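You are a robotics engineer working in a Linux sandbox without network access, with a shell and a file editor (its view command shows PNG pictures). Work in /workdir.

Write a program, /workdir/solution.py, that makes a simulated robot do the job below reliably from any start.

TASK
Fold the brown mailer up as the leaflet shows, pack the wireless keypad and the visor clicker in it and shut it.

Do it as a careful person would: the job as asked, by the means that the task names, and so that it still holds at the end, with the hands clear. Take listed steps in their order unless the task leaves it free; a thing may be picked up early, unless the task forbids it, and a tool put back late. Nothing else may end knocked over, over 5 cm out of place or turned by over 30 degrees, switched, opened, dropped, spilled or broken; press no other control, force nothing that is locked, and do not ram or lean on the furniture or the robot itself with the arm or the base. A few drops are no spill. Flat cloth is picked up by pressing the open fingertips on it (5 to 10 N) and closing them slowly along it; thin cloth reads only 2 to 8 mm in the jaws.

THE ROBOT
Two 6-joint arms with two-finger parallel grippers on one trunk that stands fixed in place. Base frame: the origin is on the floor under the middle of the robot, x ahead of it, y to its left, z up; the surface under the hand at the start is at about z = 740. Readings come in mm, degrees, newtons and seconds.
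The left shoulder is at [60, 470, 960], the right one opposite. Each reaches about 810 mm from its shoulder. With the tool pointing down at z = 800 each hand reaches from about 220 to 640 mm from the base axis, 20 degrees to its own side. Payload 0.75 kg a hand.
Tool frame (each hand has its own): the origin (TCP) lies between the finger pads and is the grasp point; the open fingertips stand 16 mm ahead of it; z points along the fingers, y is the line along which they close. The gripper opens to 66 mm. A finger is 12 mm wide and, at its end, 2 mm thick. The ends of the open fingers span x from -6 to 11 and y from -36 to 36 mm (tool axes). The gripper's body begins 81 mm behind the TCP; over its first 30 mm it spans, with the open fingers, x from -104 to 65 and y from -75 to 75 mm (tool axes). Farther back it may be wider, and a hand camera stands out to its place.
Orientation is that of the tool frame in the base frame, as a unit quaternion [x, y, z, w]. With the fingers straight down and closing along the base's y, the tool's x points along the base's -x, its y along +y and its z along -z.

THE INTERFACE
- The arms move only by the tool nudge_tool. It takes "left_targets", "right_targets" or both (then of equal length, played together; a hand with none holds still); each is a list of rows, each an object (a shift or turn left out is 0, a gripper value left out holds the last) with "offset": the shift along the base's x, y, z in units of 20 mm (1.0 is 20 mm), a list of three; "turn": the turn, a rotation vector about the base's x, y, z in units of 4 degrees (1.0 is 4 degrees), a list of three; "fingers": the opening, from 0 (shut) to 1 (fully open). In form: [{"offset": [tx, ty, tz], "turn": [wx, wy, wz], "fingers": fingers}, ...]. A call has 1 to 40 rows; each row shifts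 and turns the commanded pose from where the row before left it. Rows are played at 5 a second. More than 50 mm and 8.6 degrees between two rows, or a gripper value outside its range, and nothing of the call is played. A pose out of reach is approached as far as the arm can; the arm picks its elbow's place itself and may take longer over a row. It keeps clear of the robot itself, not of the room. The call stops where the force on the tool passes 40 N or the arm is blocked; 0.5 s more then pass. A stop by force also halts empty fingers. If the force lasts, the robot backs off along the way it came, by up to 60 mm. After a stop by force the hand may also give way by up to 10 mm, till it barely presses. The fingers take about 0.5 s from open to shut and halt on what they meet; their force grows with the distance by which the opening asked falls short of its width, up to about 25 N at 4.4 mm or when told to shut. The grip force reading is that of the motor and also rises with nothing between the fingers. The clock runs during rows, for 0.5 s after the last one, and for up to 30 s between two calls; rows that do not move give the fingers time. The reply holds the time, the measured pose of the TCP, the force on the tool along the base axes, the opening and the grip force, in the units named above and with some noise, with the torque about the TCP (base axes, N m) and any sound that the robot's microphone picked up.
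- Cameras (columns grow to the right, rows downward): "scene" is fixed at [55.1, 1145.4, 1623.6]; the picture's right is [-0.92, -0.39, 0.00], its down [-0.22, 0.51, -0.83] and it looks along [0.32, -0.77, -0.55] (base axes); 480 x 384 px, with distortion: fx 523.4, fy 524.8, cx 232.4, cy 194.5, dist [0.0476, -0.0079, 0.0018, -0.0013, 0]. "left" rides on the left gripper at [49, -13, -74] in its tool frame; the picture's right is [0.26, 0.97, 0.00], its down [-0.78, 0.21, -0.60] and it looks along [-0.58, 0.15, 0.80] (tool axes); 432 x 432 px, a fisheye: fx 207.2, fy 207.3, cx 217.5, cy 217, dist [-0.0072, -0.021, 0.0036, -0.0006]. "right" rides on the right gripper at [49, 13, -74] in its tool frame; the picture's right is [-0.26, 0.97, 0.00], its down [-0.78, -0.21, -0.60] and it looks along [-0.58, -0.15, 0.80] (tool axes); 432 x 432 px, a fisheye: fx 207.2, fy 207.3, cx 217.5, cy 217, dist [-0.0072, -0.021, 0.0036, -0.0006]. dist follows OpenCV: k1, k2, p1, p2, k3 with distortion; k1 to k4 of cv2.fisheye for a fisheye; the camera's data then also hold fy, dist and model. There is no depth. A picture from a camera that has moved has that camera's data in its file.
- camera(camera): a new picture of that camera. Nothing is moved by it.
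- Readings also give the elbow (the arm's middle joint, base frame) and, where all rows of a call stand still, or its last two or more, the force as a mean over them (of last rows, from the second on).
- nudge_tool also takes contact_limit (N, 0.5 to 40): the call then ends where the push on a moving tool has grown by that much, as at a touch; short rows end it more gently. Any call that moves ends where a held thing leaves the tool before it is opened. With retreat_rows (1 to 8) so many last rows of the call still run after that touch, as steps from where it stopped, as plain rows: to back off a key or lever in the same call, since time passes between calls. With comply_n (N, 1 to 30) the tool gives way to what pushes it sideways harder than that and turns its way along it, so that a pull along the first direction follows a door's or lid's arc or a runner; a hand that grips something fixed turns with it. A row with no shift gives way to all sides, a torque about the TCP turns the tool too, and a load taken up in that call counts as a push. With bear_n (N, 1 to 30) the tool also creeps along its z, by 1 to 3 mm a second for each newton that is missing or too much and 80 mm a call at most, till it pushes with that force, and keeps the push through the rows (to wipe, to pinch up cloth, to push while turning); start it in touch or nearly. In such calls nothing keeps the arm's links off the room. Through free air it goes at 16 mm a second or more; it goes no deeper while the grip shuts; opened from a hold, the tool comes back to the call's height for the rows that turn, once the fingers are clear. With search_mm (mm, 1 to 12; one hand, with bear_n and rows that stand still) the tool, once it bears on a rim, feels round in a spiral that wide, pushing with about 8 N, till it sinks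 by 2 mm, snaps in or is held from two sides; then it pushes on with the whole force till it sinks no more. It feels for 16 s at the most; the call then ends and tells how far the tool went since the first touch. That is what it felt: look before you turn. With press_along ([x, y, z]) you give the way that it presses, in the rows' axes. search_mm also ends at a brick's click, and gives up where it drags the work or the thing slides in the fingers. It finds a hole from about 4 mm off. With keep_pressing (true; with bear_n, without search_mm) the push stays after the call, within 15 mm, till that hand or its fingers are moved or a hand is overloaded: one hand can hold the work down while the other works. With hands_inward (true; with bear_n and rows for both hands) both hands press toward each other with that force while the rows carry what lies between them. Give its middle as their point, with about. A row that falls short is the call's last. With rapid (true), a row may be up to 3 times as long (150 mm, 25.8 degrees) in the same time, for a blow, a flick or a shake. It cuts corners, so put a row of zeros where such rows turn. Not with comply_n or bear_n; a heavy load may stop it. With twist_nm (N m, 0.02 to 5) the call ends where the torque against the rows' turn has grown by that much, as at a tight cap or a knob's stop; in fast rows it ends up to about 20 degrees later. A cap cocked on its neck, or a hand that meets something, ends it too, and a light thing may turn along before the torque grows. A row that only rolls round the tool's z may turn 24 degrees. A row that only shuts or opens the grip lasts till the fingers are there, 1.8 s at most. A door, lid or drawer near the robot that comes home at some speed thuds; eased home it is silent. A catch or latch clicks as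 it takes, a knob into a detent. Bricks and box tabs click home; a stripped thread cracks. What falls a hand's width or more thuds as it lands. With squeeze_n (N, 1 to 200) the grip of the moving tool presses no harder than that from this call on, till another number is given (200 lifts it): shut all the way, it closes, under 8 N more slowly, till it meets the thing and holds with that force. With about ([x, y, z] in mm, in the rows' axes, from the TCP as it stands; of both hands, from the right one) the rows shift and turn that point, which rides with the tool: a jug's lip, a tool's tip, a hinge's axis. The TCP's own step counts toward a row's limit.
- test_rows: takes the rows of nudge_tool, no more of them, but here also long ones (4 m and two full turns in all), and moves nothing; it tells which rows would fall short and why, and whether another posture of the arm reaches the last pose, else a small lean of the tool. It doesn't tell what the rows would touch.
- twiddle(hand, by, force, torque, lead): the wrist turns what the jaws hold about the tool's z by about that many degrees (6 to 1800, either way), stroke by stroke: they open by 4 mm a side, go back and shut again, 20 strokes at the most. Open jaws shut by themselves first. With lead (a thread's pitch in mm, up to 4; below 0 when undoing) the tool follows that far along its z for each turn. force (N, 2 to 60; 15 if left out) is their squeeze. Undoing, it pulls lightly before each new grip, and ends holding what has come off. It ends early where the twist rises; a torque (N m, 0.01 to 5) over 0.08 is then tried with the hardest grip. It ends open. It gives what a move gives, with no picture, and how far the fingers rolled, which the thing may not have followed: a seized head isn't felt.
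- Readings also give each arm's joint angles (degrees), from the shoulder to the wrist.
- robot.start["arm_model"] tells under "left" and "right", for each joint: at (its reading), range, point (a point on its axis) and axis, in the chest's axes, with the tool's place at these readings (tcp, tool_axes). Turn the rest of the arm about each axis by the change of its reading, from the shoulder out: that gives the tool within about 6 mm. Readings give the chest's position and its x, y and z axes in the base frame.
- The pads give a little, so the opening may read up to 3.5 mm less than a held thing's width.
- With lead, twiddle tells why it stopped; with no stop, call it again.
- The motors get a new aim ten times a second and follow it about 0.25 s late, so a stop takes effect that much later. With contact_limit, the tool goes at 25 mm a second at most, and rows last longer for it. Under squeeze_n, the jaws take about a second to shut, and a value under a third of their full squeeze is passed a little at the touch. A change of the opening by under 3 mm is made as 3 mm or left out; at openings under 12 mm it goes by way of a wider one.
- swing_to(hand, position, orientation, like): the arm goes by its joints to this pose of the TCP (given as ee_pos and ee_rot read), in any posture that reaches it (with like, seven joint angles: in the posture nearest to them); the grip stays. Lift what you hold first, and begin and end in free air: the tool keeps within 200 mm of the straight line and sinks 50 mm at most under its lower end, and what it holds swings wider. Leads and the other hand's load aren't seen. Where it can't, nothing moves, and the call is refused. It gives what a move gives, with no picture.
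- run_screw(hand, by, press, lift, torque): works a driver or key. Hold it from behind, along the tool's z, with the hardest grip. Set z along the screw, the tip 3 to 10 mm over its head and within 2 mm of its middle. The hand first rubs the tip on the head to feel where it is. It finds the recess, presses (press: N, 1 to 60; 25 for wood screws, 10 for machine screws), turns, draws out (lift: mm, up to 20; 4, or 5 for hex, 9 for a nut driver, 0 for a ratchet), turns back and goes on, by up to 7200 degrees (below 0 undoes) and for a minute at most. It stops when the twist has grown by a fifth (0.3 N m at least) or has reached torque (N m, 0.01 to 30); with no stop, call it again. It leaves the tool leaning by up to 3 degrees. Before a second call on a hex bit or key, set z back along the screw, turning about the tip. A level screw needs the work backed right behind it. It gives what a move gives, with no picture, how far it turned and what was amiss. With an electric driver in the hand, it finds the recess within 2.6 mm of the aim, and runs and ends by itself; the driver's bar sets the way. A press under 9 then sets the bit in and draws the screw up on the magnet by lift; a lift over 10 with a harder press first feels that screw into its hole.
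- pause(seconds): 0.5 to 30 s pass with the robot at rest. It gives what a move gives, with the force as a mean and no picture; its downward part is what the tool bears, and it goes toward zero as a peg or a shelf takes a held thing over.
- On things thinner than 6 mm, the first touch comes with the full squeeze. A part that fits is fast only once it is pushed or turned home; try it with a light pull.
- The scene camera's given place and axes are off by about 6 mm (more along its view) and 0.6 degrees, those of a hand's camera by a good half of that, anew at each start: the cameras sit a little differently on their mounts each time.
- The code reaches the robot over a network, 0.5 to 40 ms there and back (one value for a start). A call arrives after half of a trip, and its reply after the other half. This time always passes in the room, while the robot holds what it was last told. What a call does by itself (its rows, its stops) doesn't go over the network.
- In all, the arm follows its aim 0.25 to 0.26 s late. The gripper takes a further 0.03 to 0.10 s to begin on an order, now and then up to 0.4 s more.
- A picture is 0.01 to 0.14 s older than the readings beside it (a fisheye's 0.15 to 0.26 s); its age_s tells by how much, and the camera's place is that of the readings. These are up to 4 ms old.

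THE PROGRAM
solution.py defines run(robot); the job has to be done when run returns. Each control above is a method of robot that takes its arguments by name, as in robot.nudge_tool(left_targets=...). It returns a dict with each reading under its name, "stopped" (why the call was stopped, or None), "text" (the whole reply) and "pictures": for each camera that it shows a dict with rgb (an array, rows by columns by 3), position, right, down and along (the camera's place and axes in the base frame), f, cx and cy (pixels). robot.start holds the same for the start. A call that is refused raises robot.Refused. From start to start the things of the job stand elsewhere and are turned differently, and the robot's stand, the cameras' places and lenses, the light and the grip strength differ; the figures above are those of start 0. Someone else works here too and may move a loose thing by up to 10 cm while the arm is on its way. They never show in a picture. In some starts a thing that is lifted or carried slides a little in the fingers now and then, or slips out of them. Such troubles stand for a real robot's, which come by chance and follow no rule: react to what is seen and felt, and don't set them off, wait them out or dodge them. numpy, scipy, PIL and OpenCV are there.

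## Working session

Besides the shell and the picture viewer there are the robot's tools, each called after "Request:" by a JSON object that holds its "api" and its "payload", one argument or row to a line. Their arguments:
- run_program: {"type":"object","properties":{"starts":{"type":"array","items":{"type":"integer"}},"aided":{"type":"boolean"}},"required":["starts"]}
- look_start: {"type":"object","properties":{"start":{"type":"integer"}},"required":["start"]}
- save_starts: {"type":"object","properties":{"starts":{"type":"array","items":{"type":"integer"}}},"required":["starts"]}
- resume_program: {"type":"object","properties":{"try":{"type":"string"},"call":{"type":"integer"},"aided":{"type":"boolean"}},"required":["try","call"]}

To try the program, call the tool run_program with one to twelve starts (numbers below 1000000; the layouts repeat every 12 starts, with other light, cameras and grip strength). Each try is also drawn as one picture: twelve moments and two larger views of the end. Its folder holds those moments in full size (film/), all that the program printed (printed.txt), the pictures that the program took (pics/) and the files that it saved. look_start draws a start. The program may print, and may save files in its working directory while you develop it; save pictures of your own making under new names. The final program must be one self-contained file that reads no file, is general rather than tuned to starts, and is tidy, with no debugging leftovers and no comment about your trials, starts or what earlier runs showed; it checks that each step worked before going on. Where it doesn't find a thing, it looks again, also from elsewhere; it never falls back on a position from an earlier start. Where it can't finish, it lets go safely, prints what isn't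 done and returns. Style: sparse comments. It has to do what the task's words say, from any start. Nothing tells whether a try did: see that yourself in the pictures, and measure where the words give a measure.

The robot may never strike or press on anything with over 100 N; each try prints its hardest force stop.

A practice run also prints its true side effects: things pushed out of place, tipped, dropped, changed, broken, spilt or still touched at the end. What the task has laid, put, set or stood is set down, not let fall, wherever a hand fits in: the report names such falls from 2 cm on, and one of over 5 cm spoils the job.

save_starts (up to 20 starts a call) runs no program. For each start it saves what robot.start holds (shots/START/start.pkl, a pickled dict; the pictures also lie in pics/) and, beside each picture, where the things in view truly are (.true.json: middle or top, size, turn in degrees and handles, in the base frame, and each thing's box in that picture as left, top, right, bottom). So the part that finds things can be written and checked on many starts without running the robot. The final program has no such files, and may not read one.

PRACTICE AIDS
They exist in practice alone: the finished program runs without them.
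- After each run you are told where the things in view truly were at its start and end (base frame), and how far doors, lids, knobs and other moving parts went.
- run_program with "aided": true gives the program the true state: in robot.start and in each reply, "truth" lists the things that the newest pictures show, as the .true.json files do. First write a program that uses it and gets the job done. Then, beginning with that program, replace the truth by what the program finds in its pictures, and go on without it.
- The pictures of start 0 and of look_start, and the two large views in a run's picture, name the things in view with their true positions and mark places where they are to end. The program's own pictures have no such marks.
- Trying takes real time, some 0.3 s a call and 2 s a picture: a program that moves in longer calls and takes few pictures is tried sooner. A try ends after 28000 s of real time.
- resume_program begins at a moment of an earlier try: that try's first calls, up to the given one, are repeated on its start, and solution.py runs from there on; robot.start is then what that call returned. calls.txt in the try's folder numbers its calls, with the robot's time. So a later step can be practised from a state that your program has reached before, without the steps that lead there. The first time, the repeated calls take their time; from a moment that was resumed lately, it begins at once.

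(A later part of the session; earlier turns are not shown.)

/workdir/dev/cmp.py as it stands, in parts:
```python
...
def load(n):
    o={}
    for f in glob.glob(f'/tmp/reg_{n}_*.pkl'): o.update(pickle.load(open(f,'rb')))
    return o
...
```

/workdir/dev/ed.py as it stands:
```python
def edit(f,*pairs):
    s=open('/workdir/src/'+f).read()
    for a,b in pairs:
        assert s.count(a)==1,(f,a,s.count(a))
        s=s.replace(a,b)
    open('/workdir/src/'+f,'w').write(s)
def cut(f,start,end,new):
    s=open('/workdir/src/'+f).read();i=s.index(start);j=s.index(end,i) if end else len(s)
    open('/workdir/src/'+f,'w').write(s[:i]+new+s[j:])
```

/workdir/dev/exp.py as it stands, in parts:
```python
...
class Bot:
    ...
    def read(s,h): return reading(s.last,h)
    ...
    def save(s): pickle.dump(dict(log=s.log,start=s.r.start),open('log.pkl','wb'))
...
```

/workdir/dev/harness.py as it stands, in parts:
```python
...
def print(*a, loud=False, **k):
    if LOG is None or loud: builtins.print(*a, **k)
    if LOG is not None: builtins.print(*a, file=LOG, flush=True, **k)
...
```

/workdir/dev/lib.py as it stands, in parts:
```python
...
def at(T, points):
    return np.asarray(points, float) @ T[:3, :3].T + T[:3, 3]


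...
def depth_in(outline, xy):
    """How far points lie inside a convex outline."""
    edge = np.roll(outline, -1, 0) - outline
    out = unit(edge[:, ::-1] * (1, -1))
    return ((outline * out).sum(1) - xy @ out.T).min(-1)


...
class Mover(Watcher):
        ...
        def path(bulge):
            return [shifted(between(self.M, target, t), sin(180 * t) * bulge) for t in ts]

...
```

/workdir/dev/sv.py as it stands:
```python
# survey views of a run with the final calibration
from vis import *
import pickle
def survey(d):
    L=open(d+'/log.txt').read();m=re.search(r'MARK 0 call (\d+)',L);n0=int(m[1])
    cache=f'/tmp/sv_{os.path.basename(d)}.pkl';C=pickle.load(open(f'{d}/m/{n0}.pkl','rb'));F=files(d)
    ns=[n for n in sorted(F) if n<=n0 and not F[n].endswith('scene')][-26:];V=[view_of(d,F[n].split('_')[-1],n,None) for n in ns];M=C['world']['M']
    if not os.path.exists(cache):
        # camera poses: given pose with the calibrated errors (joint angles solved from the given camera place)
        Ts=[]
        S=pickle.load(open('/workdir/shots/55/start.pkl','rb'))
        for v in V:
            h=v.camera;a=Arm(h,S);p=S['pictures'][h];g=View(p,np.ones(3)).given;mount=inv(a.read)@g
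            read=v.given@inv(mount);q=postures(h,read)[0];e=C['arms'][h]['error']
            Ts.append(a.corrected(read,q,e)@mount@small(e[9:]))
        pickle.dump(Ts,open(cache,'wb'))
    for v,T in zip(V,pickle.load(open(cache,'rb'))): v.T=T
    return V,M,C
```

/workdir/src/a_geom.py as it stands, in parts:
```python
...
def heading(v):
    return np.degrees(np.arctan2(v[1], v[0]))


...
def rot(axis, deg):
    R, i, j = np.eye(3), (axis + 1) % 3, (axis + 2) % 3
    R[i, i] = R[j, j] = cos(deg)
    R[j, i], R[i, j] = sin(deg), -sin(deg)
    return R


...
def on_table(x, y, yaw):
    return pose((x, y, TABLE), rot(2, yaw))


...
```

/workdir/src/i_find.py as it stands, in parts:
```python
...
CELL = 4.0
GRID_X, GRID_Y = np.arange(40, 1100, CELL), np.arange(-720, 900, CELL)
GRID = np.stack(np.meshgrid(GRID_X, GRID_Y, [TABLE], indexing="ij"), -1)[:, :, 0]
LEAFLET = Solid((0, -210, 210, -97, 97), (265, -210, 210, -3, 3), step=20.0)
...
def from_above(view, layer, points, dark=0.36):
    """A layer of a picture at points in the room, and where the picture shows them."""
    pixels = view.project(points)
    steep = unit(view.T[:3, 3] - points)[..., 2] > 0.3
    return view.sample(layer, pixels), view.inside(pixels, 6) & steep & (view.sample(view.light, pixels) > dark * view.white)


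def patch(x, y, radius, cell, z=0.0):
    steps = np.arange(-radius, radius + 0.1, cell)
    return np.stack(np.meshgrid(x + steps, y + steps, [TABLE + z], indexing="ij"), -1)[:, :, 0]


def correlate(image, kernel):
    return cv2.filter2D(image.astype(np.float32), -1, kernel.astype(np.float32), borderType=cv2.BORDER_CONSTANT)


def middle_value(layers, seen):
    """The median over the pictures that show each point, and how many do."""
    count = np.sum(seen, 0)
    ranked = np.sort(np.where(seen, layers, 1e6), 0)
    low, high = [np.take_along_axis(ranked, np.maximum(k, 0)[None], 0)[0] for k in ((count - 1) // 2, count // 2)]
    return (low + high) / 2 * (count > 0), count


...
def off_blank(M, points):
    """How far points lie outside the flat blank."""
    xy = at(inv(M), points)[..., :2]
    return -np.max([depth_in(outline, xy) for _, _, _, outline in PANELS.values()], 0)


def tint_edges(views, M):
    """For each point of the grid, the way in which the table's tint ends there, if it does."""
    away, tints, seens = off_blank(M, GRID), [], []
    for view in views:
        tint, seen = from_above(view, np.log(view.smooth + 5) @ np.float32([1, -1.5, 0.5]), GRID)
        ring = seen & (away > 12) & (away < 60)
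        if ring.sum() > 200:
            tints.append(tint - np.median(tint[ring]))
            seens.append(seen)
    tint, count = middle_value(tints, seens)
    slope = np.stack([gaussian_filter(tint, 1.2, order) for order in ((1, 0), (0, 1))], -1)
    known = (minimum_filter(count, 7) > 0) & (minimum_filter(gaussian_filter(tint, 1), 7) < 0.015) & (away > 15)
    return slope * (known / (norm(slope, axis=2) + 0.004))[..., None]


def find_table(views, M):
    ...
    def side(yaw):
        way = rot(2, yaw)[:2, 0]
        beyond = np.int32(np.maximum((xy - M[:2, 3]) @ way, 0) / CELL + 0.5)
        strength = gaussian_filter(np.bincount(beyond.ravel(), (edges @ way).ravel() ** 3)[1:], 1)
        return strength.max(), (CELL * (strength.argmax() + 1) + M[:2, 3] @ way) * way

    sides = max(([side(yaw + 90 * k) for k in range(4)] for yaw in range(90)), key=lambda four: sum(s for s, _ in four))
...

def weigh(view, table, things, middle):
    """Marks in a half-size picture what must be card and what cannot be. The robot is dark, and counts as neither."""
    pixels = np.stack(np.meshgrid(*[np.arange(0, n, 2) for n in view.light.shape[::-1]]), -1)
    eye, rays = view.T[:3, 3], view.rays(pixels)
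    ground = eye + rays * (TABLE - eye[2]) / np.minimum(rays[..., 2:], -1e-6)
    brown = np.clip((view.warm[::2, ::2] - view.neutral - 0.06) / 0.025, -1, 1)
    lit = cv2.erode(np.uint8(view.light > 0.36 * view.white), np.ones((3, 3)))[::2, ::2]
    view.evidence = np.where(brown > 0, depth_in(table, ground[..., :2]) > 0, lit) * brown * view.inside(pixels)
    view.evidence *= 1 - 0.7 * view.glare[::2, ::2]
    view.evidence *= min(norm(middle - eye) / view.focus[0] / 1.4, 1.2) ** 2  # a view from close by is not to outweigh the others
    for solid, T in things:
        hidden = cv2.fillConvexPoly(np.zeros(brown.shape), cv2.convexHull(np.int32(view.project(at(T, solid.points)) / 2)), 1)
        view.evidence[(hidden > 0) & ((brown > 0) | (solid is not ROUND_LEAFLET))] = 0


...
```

View /workdir/v/a.png

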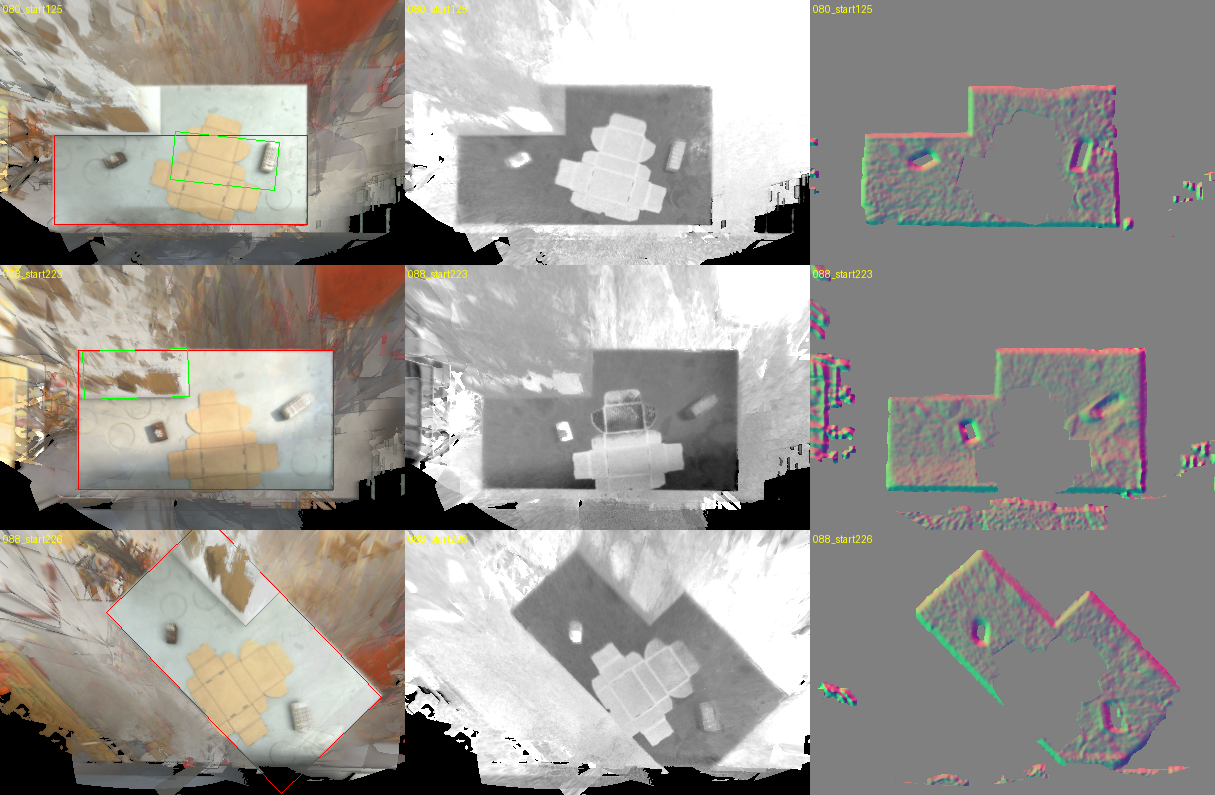

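```bash
cd /workdir; pkill -f t43.py; python3 - <<'E'
exec(open('dev/ed.py').read())
cut('i_find.py','def tint_edges(views, M):','def weigh(','''def tint_map(views, M):
    """How much less green each point of the grid is than the table round the blank, and where that is known."""
    away, tints, seens = off_blank(M, GRID), [], []
    for view in views:
        tint, seen = from_above(view, np.log(view.smooth + 5) @ np.float32([1, -1.5, 0.5]), GRID)
        ring = seen & (away > 12) & (away < 60)
        if ring.sum() > 200:
            tints.append(tint - np.median(tint[ring]))
            seens.append(seen)
    tint, count = middle_value(tints, seens)
    return gaussian_filter(tint, 1.2), (minimum_filter(count, 7) > 0) & (away > 15)


def find_table(views, M):
    """The corners of the table top and the place of the leaflet on it, both by the edges at which the table's tint ends."""
    (tint, known), xy = tint_map(views, M), GRID[..., :2]
    plain, edges = known & (tint < 0.015), np.stack(np.gradient(tint), -1)
    edges *= ((known & (minimum_filter(tint, 9) < 0.03)) / (norm(edges, axis=2) + 0.004))[..., None]

    def side(yaw):
        way = rot(2, yaw)[:2, 0]
        beyond = np.int32(np.maximum((xy - M[:2, 3]) @ way, 0) / CELL + 0.5).ravel()
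        strength = gaussian_filter(np.bincount(beyond, (edges @ way).ravel() ** 3)[1:], 1)
        k = (strength + 0.005 * np.cumsum(np.bincount(beyond, plain.ravel())[1:])).argmax()
        return strength[k], (CELL * (k + 1) + M[:2, 3] @ way) * way

    sides = max(([side(yaw + 90 * k) for k in range(4)] for yaw in range(90)), key=lambda four: sum(s for s, _ in four))
    outline = np.array([sides[k][1] + sides[k - 1][1] for k in range(4)])
    inside, best, window = depth_in(outline, xy), (-np.inf, None), patch(0, 0, 240, CELL)
    for yaw in np.arange(-180, 0, 1.5):
        out = (np.abs(window @ rot(2, yaw))[..., :2] - LEAFLET.high[:2]).max(-1)
        score = sum(correlate(edges[..., k] * (inside > 16), np.gradient(np.tanh(-out / CELL), axis=k)) for k in (0, 1))
        score -= correlate(0.1 * (inside < -12) + 0.02 * (plain | (off_blank(M, GRID) < 0)), out < 0)
        i, j = np.unravel_index(score.argmax(), score.shape)
        best = max(best, (score[i, j], (GRID_X[i], GRID_Y[j], yaw)))
    return outline, on_table(*best[1])


''')
edit('i_find.py',("    inside, best, window = depth_in(outline, xy), (-np.inf, None), patch(0, 0, 240, CELL)\n","    inside, best, window = depth_in(outline, xy), (-np.inf, None), patch(0, 0, 240, CELL)\n    elsewhere = 0.1 * (inside < -12) + 0.02 * (plain | (off_blank(M, GRID) < 0))\n"),
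("score -= correlate(0.1 * (inside < -12) + 0.02 * (plain | (off_blank(M, GRID) < 0)), out < 0)","score -= correlate(elsewhere, out < 0)"))
E
python3 dev/mk.py dev/x.py
cat > dev/t43.py <<'E'
from sv import *
import time,json,lib
tm=lib.tint_map
for d in sorted(sum([glob.glob('/workdir/runs/'+a) for a in sys.argv[2:]],[])):
    first=int(sys.argv[1]);c=f'/tmp/tm{first}_{os.path.basename(d)}.pkl'
    if not os.path.exists(c):
        try: V,M,C=survey(d)
        except Exception as e: print(d,e);continue
        pickle.dump((tm(V[:8] if first else V,M),M),open(c,'wb'))
    r,M=pickle.load(open(c,'rb'));lib.tint_map=lambda *a:r
    s=int(d.split('start')[1]);t=time.process_time()
    tb,lf=lib.find_table(None,M);t=time.process_time()-t
    (cx,cy),(w,h),a=cv2.minAreaRect(np.float32(tb))
    print(s%12,os.path.basename(d),np.round(lf[:2,3]),round(heading(lf[:,0]),1),'table',round(cx),round(cy),sorted((round(w),round(h))),round((a+22)%45-22),round(t,1),depth_in(tb,M[:2,3])>0,flush=True)
E
(timeout 560 python3 dev/t43.py 0 '088_*' '082_*' > /tmp/t43a.txt 2>&1 &) ; timeout 560 python3 dev/t43.py 0 '080_*' '079_*' > /tmp/t43b.txt 2>&1; sleep 5; sort -n /tmp/t43a.txt /tmp/t43b.txt
```

```text
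/workdir/runs/082_start140 list index out of range
0 079_start108 [660. 364.] -90.0 table 481 78 [560, 1020] 0 3.6 True
0 080_start120 [660. 364.] -90.0 table 483 76 [560, 1020] -1 3.8 True
0 082_start132 [660. 364.] -90.0 table 483 78 [556, 1020] 0 4.0 True
0 088_start132 [660. 360.] -90.0 table 483 78 [556, 1020] 0 4.1 True
1 079_start109 [940.  -4.] -136.5 table 611 -76 [556, 1024] 0 3.4 True
1 080_start121 [936.  -4.] -135.0 table 610 -78 [564, 1012] -1 3.9 True
1 082_start133 [940.   0.] -135.0 table 610 -77 [564, 1012] -1 3.3 True
2 079_start110 [924.  12.] -135.0 table 597 -71 [564, 1012] 0 3.3 True
2 080_start122 [924.  16.] -133.5 table 597 -70 [564, 1020] 0 3.8 True
2 082_start134 [924.   8.] -135.0 table 596 -72 [560, 1012] 1 3.7 True
2 088_start218 [924.  12.] -133.5 table 599 -72 [560, 1012] 0 3.9 True
2 088_start266 [924.  12.] -135.0 table 595 -72 [564, 1008] 0 3.7 True
3 079_start111 [800. -76.] -135.0 table 470 -149 [564, 1020] -1 3.3 True
3 080_start123 [796. -76.] -135.0 table 469 -148 [564, 1012] -1 3.8 True
3 082_start135 [800. -76.] -135.0 table 471 -148 [564, 1016] -1 3.2 True
4 079_start112 [664. 464.] -90.0 table 485 179 [560, 1020] 0 3.3 True
4 080_start124 [664. 464.] -90.0 table 484 179 [560, 1020] 0 4.1 True
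4 082_start136 [664. 464.] -90.0 table 487 179 [556, 1020] 0 3.3 True
5 079_start113 [444. 780.] -4.5 table 479 280 [564, 1228] 0 4.2 True
5 080_start125 [656. 468.] -90.0 table 480 176 [556, 1020] 0 3.9 True
5 082_start137 [656. 468.] -90.0 table 476 177 [556, 1020] 0 3.4 True
5 088_start233 [652. 468.] -90.0 table 479 174 [564, 1024] 0 4.0 True
6 079_start114 [660. 472.] -90.0 table 486 183 [564, 1016] 0 3.7 True
6 080_start126 [660. 472.] -90.0 table 486 187 [556, 1024] 1 3.9 True
6 082_start138 [660. 472.] -88.5 table 485 186 [556, 1024] 1 3.7 True
6 088_start210 [656. 472.] -88.5 table 485 184 [556, 1020] 1 3.9 True
7 079_start115 [664. 356.] -90.0 table 479 74 [564, 1024] -1 3.7 True
7 080_start127 [660. 356.] -90.0 table 477 80 [556, 1020] 0 3.9 True
7 082_start139 [664. 356.] -90.0 table 478 78 [556, 1024] 0 3.6 True
7 088_start223 [664. 356.] -88.5 table 481 77 [560, 1024] 0 4.3 True
7 088_start247 [664. 356.] -88.5 table 478 77 [556, 1024] 0 4.3 True
8 079_start116 [648. 568.] -90.0 table 475 281 [560, 1020] 0 3.5 True
8 080_start128 [652. 568.] -90.0 table 476 280 [556, 1020] 1 3.7 True
9 079_start117 [652. 364.] -90.0 table 476 80 [560, 1024] 0 3.9 True
9 080_start129 [656. 364.] -88.5 table 478 71 [564, 1032] 0 4.0 True
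9 082_start141 [656. 380.] -88.5 table 476 77 [560, 1020] 0 4.0 True
9 088_start225 [656. 368.] -88.5 table 478 79 [564, 1024] 0 4.2 True
9 088_start285 [656. 364.] -90.0 table 475 77 [560, 1020] 0 4.1 True
10 079_start118 [932.  -4.] -135.0 table 604 -78 [560, 1016] 0 3.9 True
10 080_start130 [932.  -4.] -135.0 table 600 -78 [560, 1012] 0 3.9 True
10 082_start142 [932.  -4.] -135.0 table 602 -77 [556, 1016] 0 3.6 True
10 088_start226 [932.  -4.] -135.0 table 602 -77 [556, 1016] 0 4.0 True
11 079_start119 [560. 416.] -88.5 table 408 125 [516, 1020] 0 3.7 True
11 080_start131 [560. 412.] -88.5 table 409 130 [504, 1016] 0 3.9 True
11 082_start143 [560. 412.] -88.5 table 405 128 [512, 1020] 0 3.9 True
11 088_start143 [560. 412.] -88.5 table 411 127 [512, 1016] -1 3.9 True
11 088_start299 [560. 416.] -88.5 table 404 127 [516, 1016] 0 4.0 True
```

```bash
cd /workdir; cat > dev/t42.py <<'E'
from sv import *
import lib
ims=[]
for r in sys.argv[2:]:
    (tint,known),M=pickle.load(open(f'/tmp/tm{sys.argv[1]}_{r}.pkl','rb'));lib.tint_map=lambda *a:(tint,known)
    tb,lf=lib.find_table(None,M)
    E=np.stack(np.gradient(tint),-1);E*=((known & (minimum_filter(tint, 9) < 0.03)) / (norm(E, axis=2) + 0.004))[..., None]
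    for im in (np.uint8(np.stack([np.clip(128+tint*1500,0,255)*known]*3,-1)),np.uint8(np.dstack([128+127*E,60+130*(known&(tint<0.015))]))):
        im=np.ascontiguousarray(im);px=lambda P:np.int32(np.c_[(P[:,1]-GRID_Y[0])/CELL,(P[:,0]-GRID_X[0])/CELL])
        if len(ims)%2==0: cv2.polylines(im,[px(tb)],True,(255,0,0));cv2.polylines(im,[px(at(lf,[(-210,-97,0),(210,-97,0),(210,97,0),(-210,97,0)]))],True,(0,255,0))
        ims.append((Image.fromarray(im[::-1,::-1]),r))
S=Image.new('RGB',(405*4,265*((len(ims)+3)//4)))
for k,(i,t) in enumerate(ims): ImageDraw.Draw(i).text((3,3),t,fill=(255,255,0));S.paste(i,(405*(k%4),265*(k//4)))
S.save('/workdir/v/a.png')
E
timeout 300 python3 dev/t42.py 0 079_start113 082_start141 088_start233 080_start125
```

```text
(no output)
```

View /workdir/v/a.png

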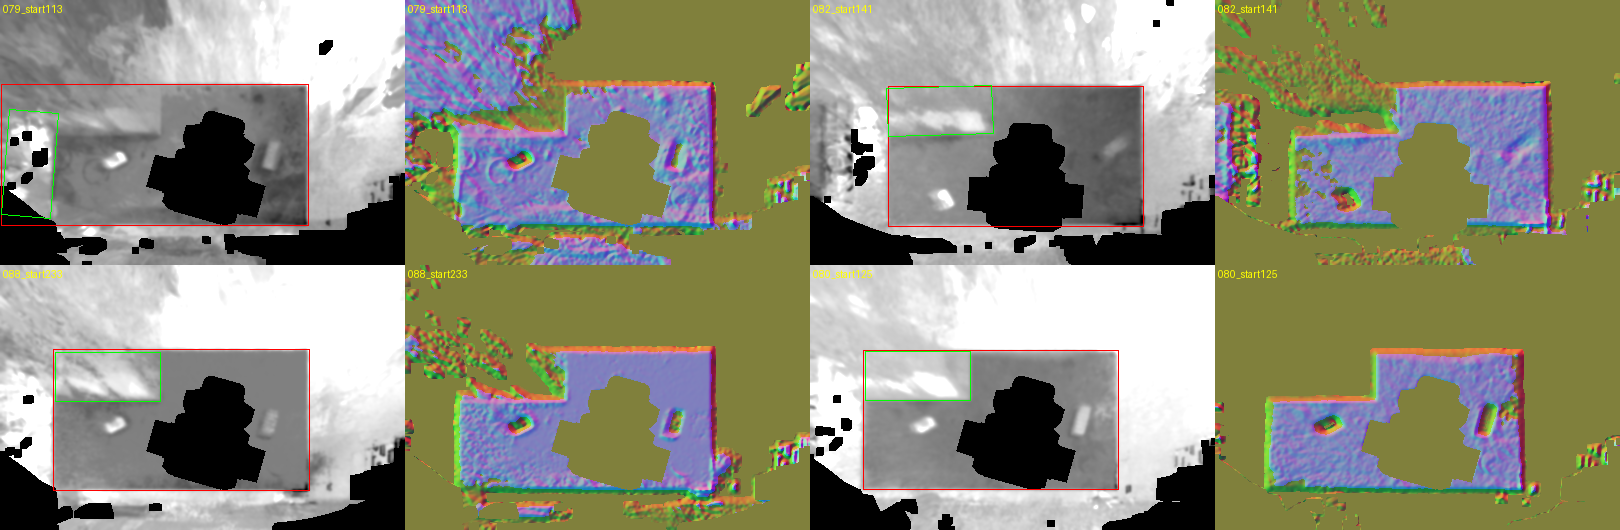

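```bash
cd /workdir; cat > dev/t46.py <<'E'
from sv import *
ims=[]
for r in sys.argv[1:]:
    V,M,C=survey('/workdir/runs/'+r);away=off_blank(M,GRID);tints=[];seens=[];sl=[]
    for view in V:
        tint, seen = from_above(view, np.log(view.smooth + 5) @ np.float32([1, -1.5, 0.5]), GRID)
        ring = seen & (away > 12) & (away < 60)
        if ring.sum() > 200: tints.append(tint - np.median(tint[ring]));seens.append(seen);sl.append(norm(np.gradient(np.log(from_above(view,view.light,GRID)[0]+5)),axis=0))
    tint,count=middle_value(tints,seens)
    mad=middle_value(np.abs(tints-tint),seens)[0]
    rough=middle_value(sl,seens)[0]
    for im in (128+tint*1500,mad*8000,rough*8000):
        ims.append((Image.fromarray(np.uint8(np.clip(im,0,255)*(count>0))[::-1,::-1]).convert('RGB'),r))
S=Image.new('RGB',(405*3,265*((len(ims)+2)//3)))
for k,(i,t) in enumerate(ims): ImageDraw.Draw(i).text((3,3),t,fill=(255,255,0));S.paste(i,(405*(k%3),265*(k//3)))
S.save('/workdir/v/a.png')
E
timeout 300 python3 dev/t46.py 079_start113 082_start141 088_start223 088_start226
```

```text
(no output)
```

View /workdir/v/a.png

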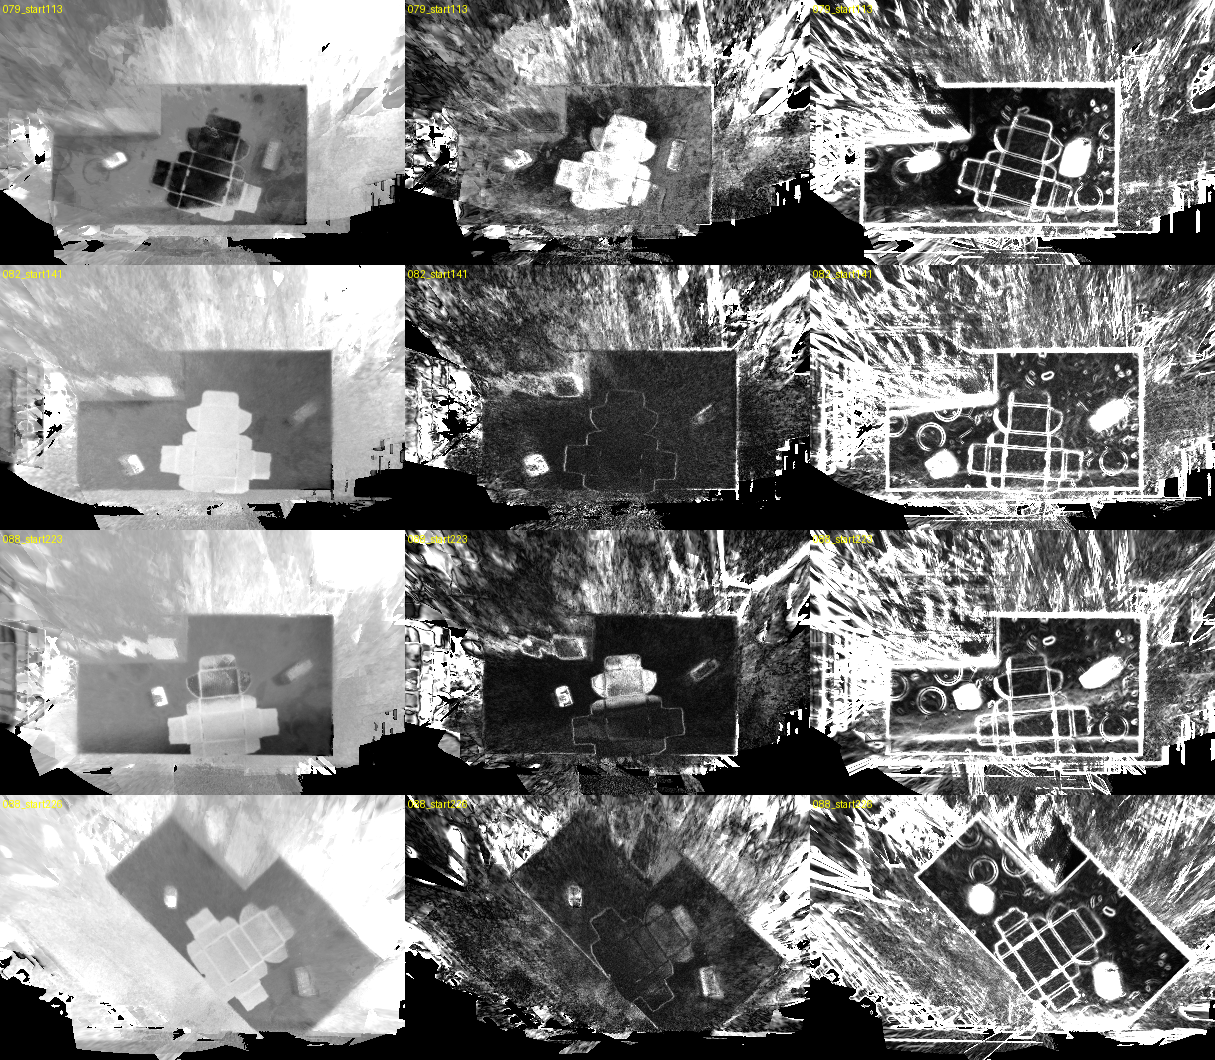

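```bash
cd /workdir; cat > dev/t47.py <<'E'
from sv import *
xy=GRID[...,:2]
res={}
for c in sorted(glob.glob(f'/tmp/tm{sys.argv[1]}_*.pkl')):
    (tint,known),M=pickle.load(open(c,'rb'));s=int(c.split('start')[1][:-4]);base=-45 if s%12 in (1,2,3,10) else 0
    for top,g0 in ((0.03,0.004),(0.045,0.004),(0.045,0.008),(9,0.008)):
      edges=np.stack(np.gradient(tint),-1);edges*=((known & (minimum_filter(tint, 9) < top)) / (norm(edges, axis=2) + g0))[..., None]
      out=[]
      for k in range(4):
        way=rot(2,base+90*k)[:2,0];beyond=np.int32(np.maximum((xy - M[:2, 3]) @ way, 0) / CELL + 0.5).ravel()
        st=gaussian_filter(np.bincount(beyond,(edges@way).ravel()**3)[1:],1);j=st.argmax();o=st.copy();o[max(j-6,0):j+7]=0
        out.append((CELL*(j+1)+M[:2,3]@way,st[j],o.max()))
      res.setdefault((top,g0),[]).append((min(a/b for _,a,b in out),os.path.basename(c),round(out[0][0]+out[2][0]),round(out[1][0]+out[3][0]),[f'{a:.0f}/{b:.0f}' for _,a,b in out]))
for k,v in res.items():
    print(k,'bad',[x[1:4] for x in v if not(500<x[2]<575 and 1000<x[3]<1040)])
    for x in sorted(v)[:5]: print('  ',round(x[0],2),*x[1:])
E
timeout 300 python3 dev/t47.py 0
```

```text
(0.03, 0.004) bad []
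   1.57 tm0_082_start141.pkl 560 1020 ['74/22', '24/15', '66/3', '56/5']
   1.8 tm0_082_start139.pkl 556 1024 ['68/38', '36/16', '89/3', '59/4']
   1.86 tm0_088_start285.pkl 560 1020 ['81/44', '40/16', '96/7', '59/5']
   1.91 tm0_080_start128.pkl 560 1024 ['75/38', '32/16', '90/1', '68/3']
   1.92 tm0_088_start210.pkl 560 1020 ['71/36', '26/13', '72/1', '51/5']
(0.045, 0.004) bad []
   1.14 tm0_082_start134.pkl 564 1008 ['57/27', '17/9', '59/10', '24/21']
   1.6 tm0_082_start141.pkl 560 1020 ['73/22', '24/15', '66/3', '56/6']
   1.99 tm0_080_start128.pkl 560 1024 ['76/38', '32/16', '90/2', '68/3']
   2.0 tm0_088_start210.pkl 560 1020 ['72/36', '27/13', '72/1', '51/5']
   2.01 tm0_082_start139.pkl 556 1024 ['76/38', '37/16', '89/3', '63/4']
(0.045, 0.008) bad [('tm0_082_start134.pkl', 564, 808)]
   1.27 tm0_082_start134.pkl 564 808 ['29/11', '7/5', '33/7', '13/10']
   1.32 tm0_082_start141.pkl 560 1020 ['42/9', '11/8', '35/2', '31/4']
   2.01 tm0_088_start226.pkl 560 1016 ['53/6', '20/7', '37/6', '15/7']
   2.14 tm0_079_start118.pkl 560 1016 ['61/15', '19/9', '35/6', '34/1']
   2.17 tm0_080_start128.pkl 564 1024 ['44/19', '16/7', '52/1', '40/2']
(9, 0.008) bad [('tm0_079_start109.pkl', 560, 888), ('tm0_079_start111.pkl', 556, 812), ('tm0_080_start121.pkl', 560, 880), ('tm0_080_start122.pkl', 564, 844), ('tm0_080_start123.pkl', 556, 804), ('tm0_080_start129.pkl', 564, 944), ('tm0_082_start133.pkl', 564, 884), ('tm0_082_start134.pkl', 564, 808), ('tm0_082_start135.pkl', 556, 808), ('tm0_082_start142.pkl', 560, 856), ('tm0_088_start226.pkl', 564, 888), ('tm0_088_start247.pkl', 556, 956)]
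   1.0 tm0_082_start133.pkl 564 884 ['57/15', '14/7', '33/9', '30/30']
   1.02 tm0_082_start143.pkl 512 1020 ['61/37', '14/3', '8/5', '37/36']
   1.07 tm0_088_start223.pkl 560 1024 ['37/23', '12/6', '56/2', '37/35']
   1.12 tm0_082_start141.pkl 560 1020 ['42/31', '11/9', '35/3', '38/31']
   1.13 tm0_079_start110.pkl 564 1012 ['64/13', '16/5', '36/12', '24/22']
```

```bash
cd /workdir; python3 - <<'E'
exec(open('dev/ed.py').read())
edit('i_find.py',("    plain, edges = known & (tint < 0.015), np.stack(np.gradient(tint), -1)\n","    edges = np.stack(np.gradient(tint), -1)\n"),
("""        k = (strength + 0.005 * np.cumsum(np.bincount(beyond, plain.ravel())[1:])).argmax()
        return strength[k], (CELL * (k + 1) + M[:2, 3] @ way) * way
""","""        return strength.max(), (CELL * (strength.argmax() + 1) + M[:2, 3] @ way) * way
"""),
("    elsewhere = 0.1 * (inside < -12) + 0.02 * (plain | (off_blank(M, GRID) < 0))\n","    elsewhere = 0.1 * (inside < -2) + 0.02 * (off_blank(M, GRID) < 0)\n"))
E
python3 dev/mk.py dev/x.py
(timeout 570 python3 dev/t43.py 0 '088_*' '082_*' '080_*' '079_*' > /tmp/t43a.txt 2>&1 &) ; timeout 570 python3 dev/t43.py 1 '088_*' '082_*' '080_*' '079_*' > /tmp/t43b.txt 2>&1; join -j2 <(sort -k2 /tmp/t43a.txt) <(sort -k2 /tmp/t43b.txt) | sed 's/True//g;s/table//g;s/_start/_/' | sort -k2 -n | tr -s ' '
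```

```text
079_108 0 [660. 364.] -90.0 481 78 [560, 1020] 0 3.5 0 [660. 364.] -90.0 483 78 [556, 1020] 0 3.5 
080_120 0 [660. 364.] -90.0 483 76 [560, 1020] -1 3.7 0 [660. 364.] -90.0 484 78 [556, 1020] 0 3.6 
082_132 0 [660. 364.] -90.0 483 78 [556, 1020] 0 3.5 0 [660. 364.] -90.0 483 78 [556, 1020] 0 3.5 
088_132 0 [660. 360.] -90.0 483 78 [556, 1020] 0 3.7 0 [660. 364.] -90.0 483 78 [556, 1020] 0 3.2 
list /workdir/runs/082_140 index out of range /workdir/runs/082_start140 index out of range
079_109 1 [940. 0.] -135.0 611 -76 [556, 1024] 0 3.8 1 [940. 0.] -135.0 609 -75 [560, 1024] 0 3.9 
080_121 1 [936. -4.] -135.0 610 -78 [564, 1012] -1 3.6 1 [936. -4.] -135.0 609 -76 [568, 1020] -1 3.6 
082_133 1 [940. 0.] -135.0 610 -77 [564, 1012] -1 3.5 1 [936. -4.] -135.0 609 -76 [568, 1012] -1 3.2 
079_110 2 [924. 12.] -135.0 597 -71 [564, 1012] 0 3.7 2 [924. 12.] -133.5 595 -66 [572, 1008] 0 3.6 
080_122 2 [924. 16.] -133.5 597 -70 [564, 1020] 0 3.6 2 [924. 12.] -135.0 597 -66 [560, 1012] 1 3.4 
082_134 2 [924. 8.] -135.0 596 -72 [560, 1012] 1 3.9 2 [924. 8.] -135.0 595 -67 [572, 1016] 0 3.5 
088_218 2 [924. 12.] -133.5 599 -72 [560, 1012] 0 3.2 2 [924. 12.] -135.0 599 -69 [564, 1008] 0 3.1 
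088_266 2 [924. 12.] -135.0 595 -72 [564, 1008] 0 3.2 2 [924. 12.] -133.5 595 -69 [568, 1012] 0 3.2 
079_111 3 [800. -76.] -135.0 470 -149 [564, 1020] -1 3.6 3 [800. -76.] -135.0 473 -146 [564, 1012] -1 3.3 
080_123 3 [796. -76.] -135.0 469 -148 [564, 1012] -1 3.6 3 [792. -80.] -135.0 564 -57 [564, 748] -1 3.3 
082_135 3 [800. -76.] -135.0 471 -148 [564, 1016] -1 3.3 3 [796. -76.] -135.0 474 -145 [564, 1008] -1 3.1 
079_112 4 [664. 464.] -90.0 485 179 [560, 1020] 0 3.5 4 [664. 464.] -90.0 485 179 [560, 1020] 0 3.6 
080_124 4 [660. 464.] -90.0 484 179 [560, 1020] 0 3.8 4 [660. 464.] -90.0 484 179 [560, 1020] 0 3.3 
082_136 4 [664. 464.] -90.0 487 179 [556, 1020] 0 3.3 4 [664. 464.] -90.0 485 179 [560, 1020] 0 3.3 
079_113 5 [656. 464.] -88.5 479 178 [564, 1024] 0 4.5 5 [656. 464.] -88.5 479 176 [564, 1020] 0 4.4 
080_125 5 [656. 468.] -90.0 480 176 [556, 1020] 0 3.5 5 [656. 464.] -90.0 478 176 [560, 1020] 0 3.2 
082_137 5 [656. 468.] -90.0 476 177 [556, 1020] 0 3.3 5 [656. 464.] -90.0 476 179 [556, 1016] 0 3.3 
088_233 5 [652. 464.] -90.0 479 174 [564, 1024] 0 3.4 5 [652. 460.] -90.0 479 174 [564, 1024] 0 3.3 
079_114 6 [660. 472.] -90.0 486 183 [564, 1016] 0 3.8 6 [660. 468.] -90.0 487 183 [560, 1020] 1 3.7 
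080_126 6 [660. 472.] -90.0 486 187 [556, 1024] 1 3.3 6 [660. 472.] -88.5 486 185 [556, 1020] 1 3.2 
082_138 6 [660. 472.] -88.5 485 186 [556, 1024] 1 3.3 6 [660. 472.] -88.5 486 185 [564, 1020] 0 3.3 
088_210 6 [656. 472.] -88.5 485 184 [556, 1020] 1 3.4 6 [656. 472.] -88.5 485 184 [556, 1020] 1 3.1 
079_115 7 [664. 356.] -90.0 479 74 [564, 1024] -1 3.9 7 [664. 356.] -88.5 479 76 [564, 1020] -1 3.7 
080_127 7 [660. 356.] -90.0 477 80 [556, 1020] 0 3.4 7 [660. 356.] -90.0 477 80 [556, 1020] 0 3.3 
082_139 7 [660. 356.] -90.0 478 78 [556, 1024] 0 3.2 7 [660. 356.] -90.0 478 80 [556, 1020] 0 3.1 
088_223 7 [664. 356.] -90.0 481 77 [560, 1024] 0 3.7 7 [664. 356.] -88.5 481 79 [560, 1020] 0 3.5 
088_247 7 [664. 356.] -88.5 478 77 [556, 1024] 0 3.7 7 [660. 352.] -90.0 478 79 [556, 1020] 0 3.7 
079_116 8 [648. 568.] -90.0 475 281 [560, 1020] 0 3.7 8 [648. 568.] -90.0 475 281 [560, 1020] 0 3.7 
080_128 8 [648. 568.] -90.0 476 280 [556, 1020] 1 3.3 8 [648. 568.] -90.0 475 281 [560, 1020] 0 3.2 
079_117 9 [652. 364.] -90.0 476 80 [560, 1024] 0 3.8 9 [652. 364.] -90.0 478 80 [556, 1016] 0 3.7 
080_129 9 [656. 364.] -88.5 478 71 [564, 1032] 0 3.3 9 [652. 364.] -90.0 480 79 [560, 1016] 0 3.5 
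082_141 9 [656. 376.] -88.5 476 77 [560, 1020] 0 3.6 9 [656. 380.] -88.5 478 79 [556, 1016] 0 3.3 
088_225 9 [656. 368.] -88.5 478 79 [564, 1024] 0 3.4 9 [656. 364.] -88.5 480 79 [560, 1016] 0 3.3 
088_285 9 [656. 364.] -90.0 475 77 [560, 1020] 0 3.4 9 [652. 364.] -90.0 473 79 [556, 1016] 0 3.4 
079_118 10 [932. -4.] -135.0 604 -78 [560, 1016] 0 3.8 10 [928. -4.] -135.0 603 -75 [568, 1016] -1 3.6 
080_130 10 [932. -4.] -135.0 600 -78 [560, 1012] 0 3.2 10 [932. -4.] -135.0 600 -78 [560, 1012] 0 3.3 
082_142 10 [932. -4.] -135.0 602 -77 [556, 1016] 0 3.2 10 [932. -4.] -135.0 601 -76 [560, 1016] 0 3.1 
088_226 10 [932. -4.] -135.0 602 -77 [556, 1016] 0 3.2 10 [932. -4.] -135.0 600 -76 [560, 1016] 0 3.2 
079_119 11 [560. 416.] -88.5 408 125 [516, 1020] 0 3.7 11 [560. 416.] -88.5 420 127 [492, 1024] 0 3.5 
080_131 11 [560. 412.] -88.5 409 130 [504, 1016] 0 3.2 11 [560. 412.] -88.5 417 130 [488, 1016] 0 3.1 
082_143 11 [560. 412.] -88.5 405 128 [512, 1020] 0 3.3 11 [560. 412.] -88.5 417 128 [488, 1020] 0 3.2 
088_143 11 [560. 412.] -88.5 411 127 [512, 1016] -1 3.5 11 [564. 412.] -88.5 421 129 [492, 1020] -1 3.2 
088_299 11 [560. 416.] -88.5 404 127 [516, 1016] 0 3.2 11 [560. 416.] -88.5 418 129 [488, 1020] 0 3.0 
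```

```bash
cd /workdir; sed -i 's/for top,g0 in .*/for top,g0,w in ((0.03,0.004,1e9),(0.03,0.004,300),(0.035,0.004,300),(0.035,0.003,300),(0.035,0.003,100)):/; s/,1);j=st.argmax()/,1);st*=1+CELL*np.arange(len(st))\/w;j=st.argmax()/; s/setdefault((top,g0)/setdefault((top,g0,w)/; s/500<x/480<x/; s/sorted(v)\[:5\]/sorted(v)[:3]/' dev/t47.py; timeout 300 python3 dev/t47.py '[01]'
```

```text
(0.03, 0.004, 1000000000.0) bad [('tm1_080_start123.pkl', 560, 752)]
   1.02 tm1_080_start123.pkl 560 752 ['78/41', '49/9', '73/3', '2/2']
   1.06 tm1_088_start285.pkl 556 1016 ['49/46', '45/16', '94/7', '65/2']
   1.39 tm1_082_start141.pkl 556 1016 ['78/25', '25/18', '49/3', '62/4']
(0.03, 0.004, 300) bad [('tm1_082_start134.pkl', 576, 1016)]
   1.16 tm1_082_start141.pkl 556 1016 ['193/46', '69/60', '66/4', '157/12']
   1.31 tm0_082_start141.pkl 560 1020 ['183/41', '68/52', '89/4', '143/16']
   1.45 tm1_088_start285.pkl 556 1016 ['122/84', '126/55', '127/8', '164/4']
(0.035, 0.004, 300) bad [('tm1_082_start134.pkl', 576, 1016)]
   1.26 tm1_082_start141.pkl 556 1016 ['193/46', '76/60', '66/4', '157/10']
   1.31 tm0_082_start141.pkl 560 1020 ['183/41', '68/52', '89/5', '143/16']
   1.46 tm1_080_start123.pkl 560 1004 ['187/70', '137/19', '106/8', '6/4']
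(0.035, 0.003, 300) bad []
   1.26 tm1_082_start141.pkl 556 1016 ['226/61', '91/72', '83/4', '186/13']
   1.38 tm0_082_start141.pkl 560 1020 ['217/54', '88/64', '109/6', '171/19']
   1.51 tm1_088_start285.pkl 556 1016 ['154/102', '143/64', '147/10', '190/6']
(0.035, 0.003, 100) bad [('tm1_082_start134.pkl', 576, 1016)]
   1.2 tm1_082_start141.pkl 560 1016 ['496/116', '209/175', '126/6', '412/30']
   1.32 tm0_082_start141.pkl 560 1020 ['475/104', '202/153', '166/10', '378/44']
   1.57 tm1_079_start109.pkl 560 1024 ['590/129', '358/37', '156/99', '309/18']
```

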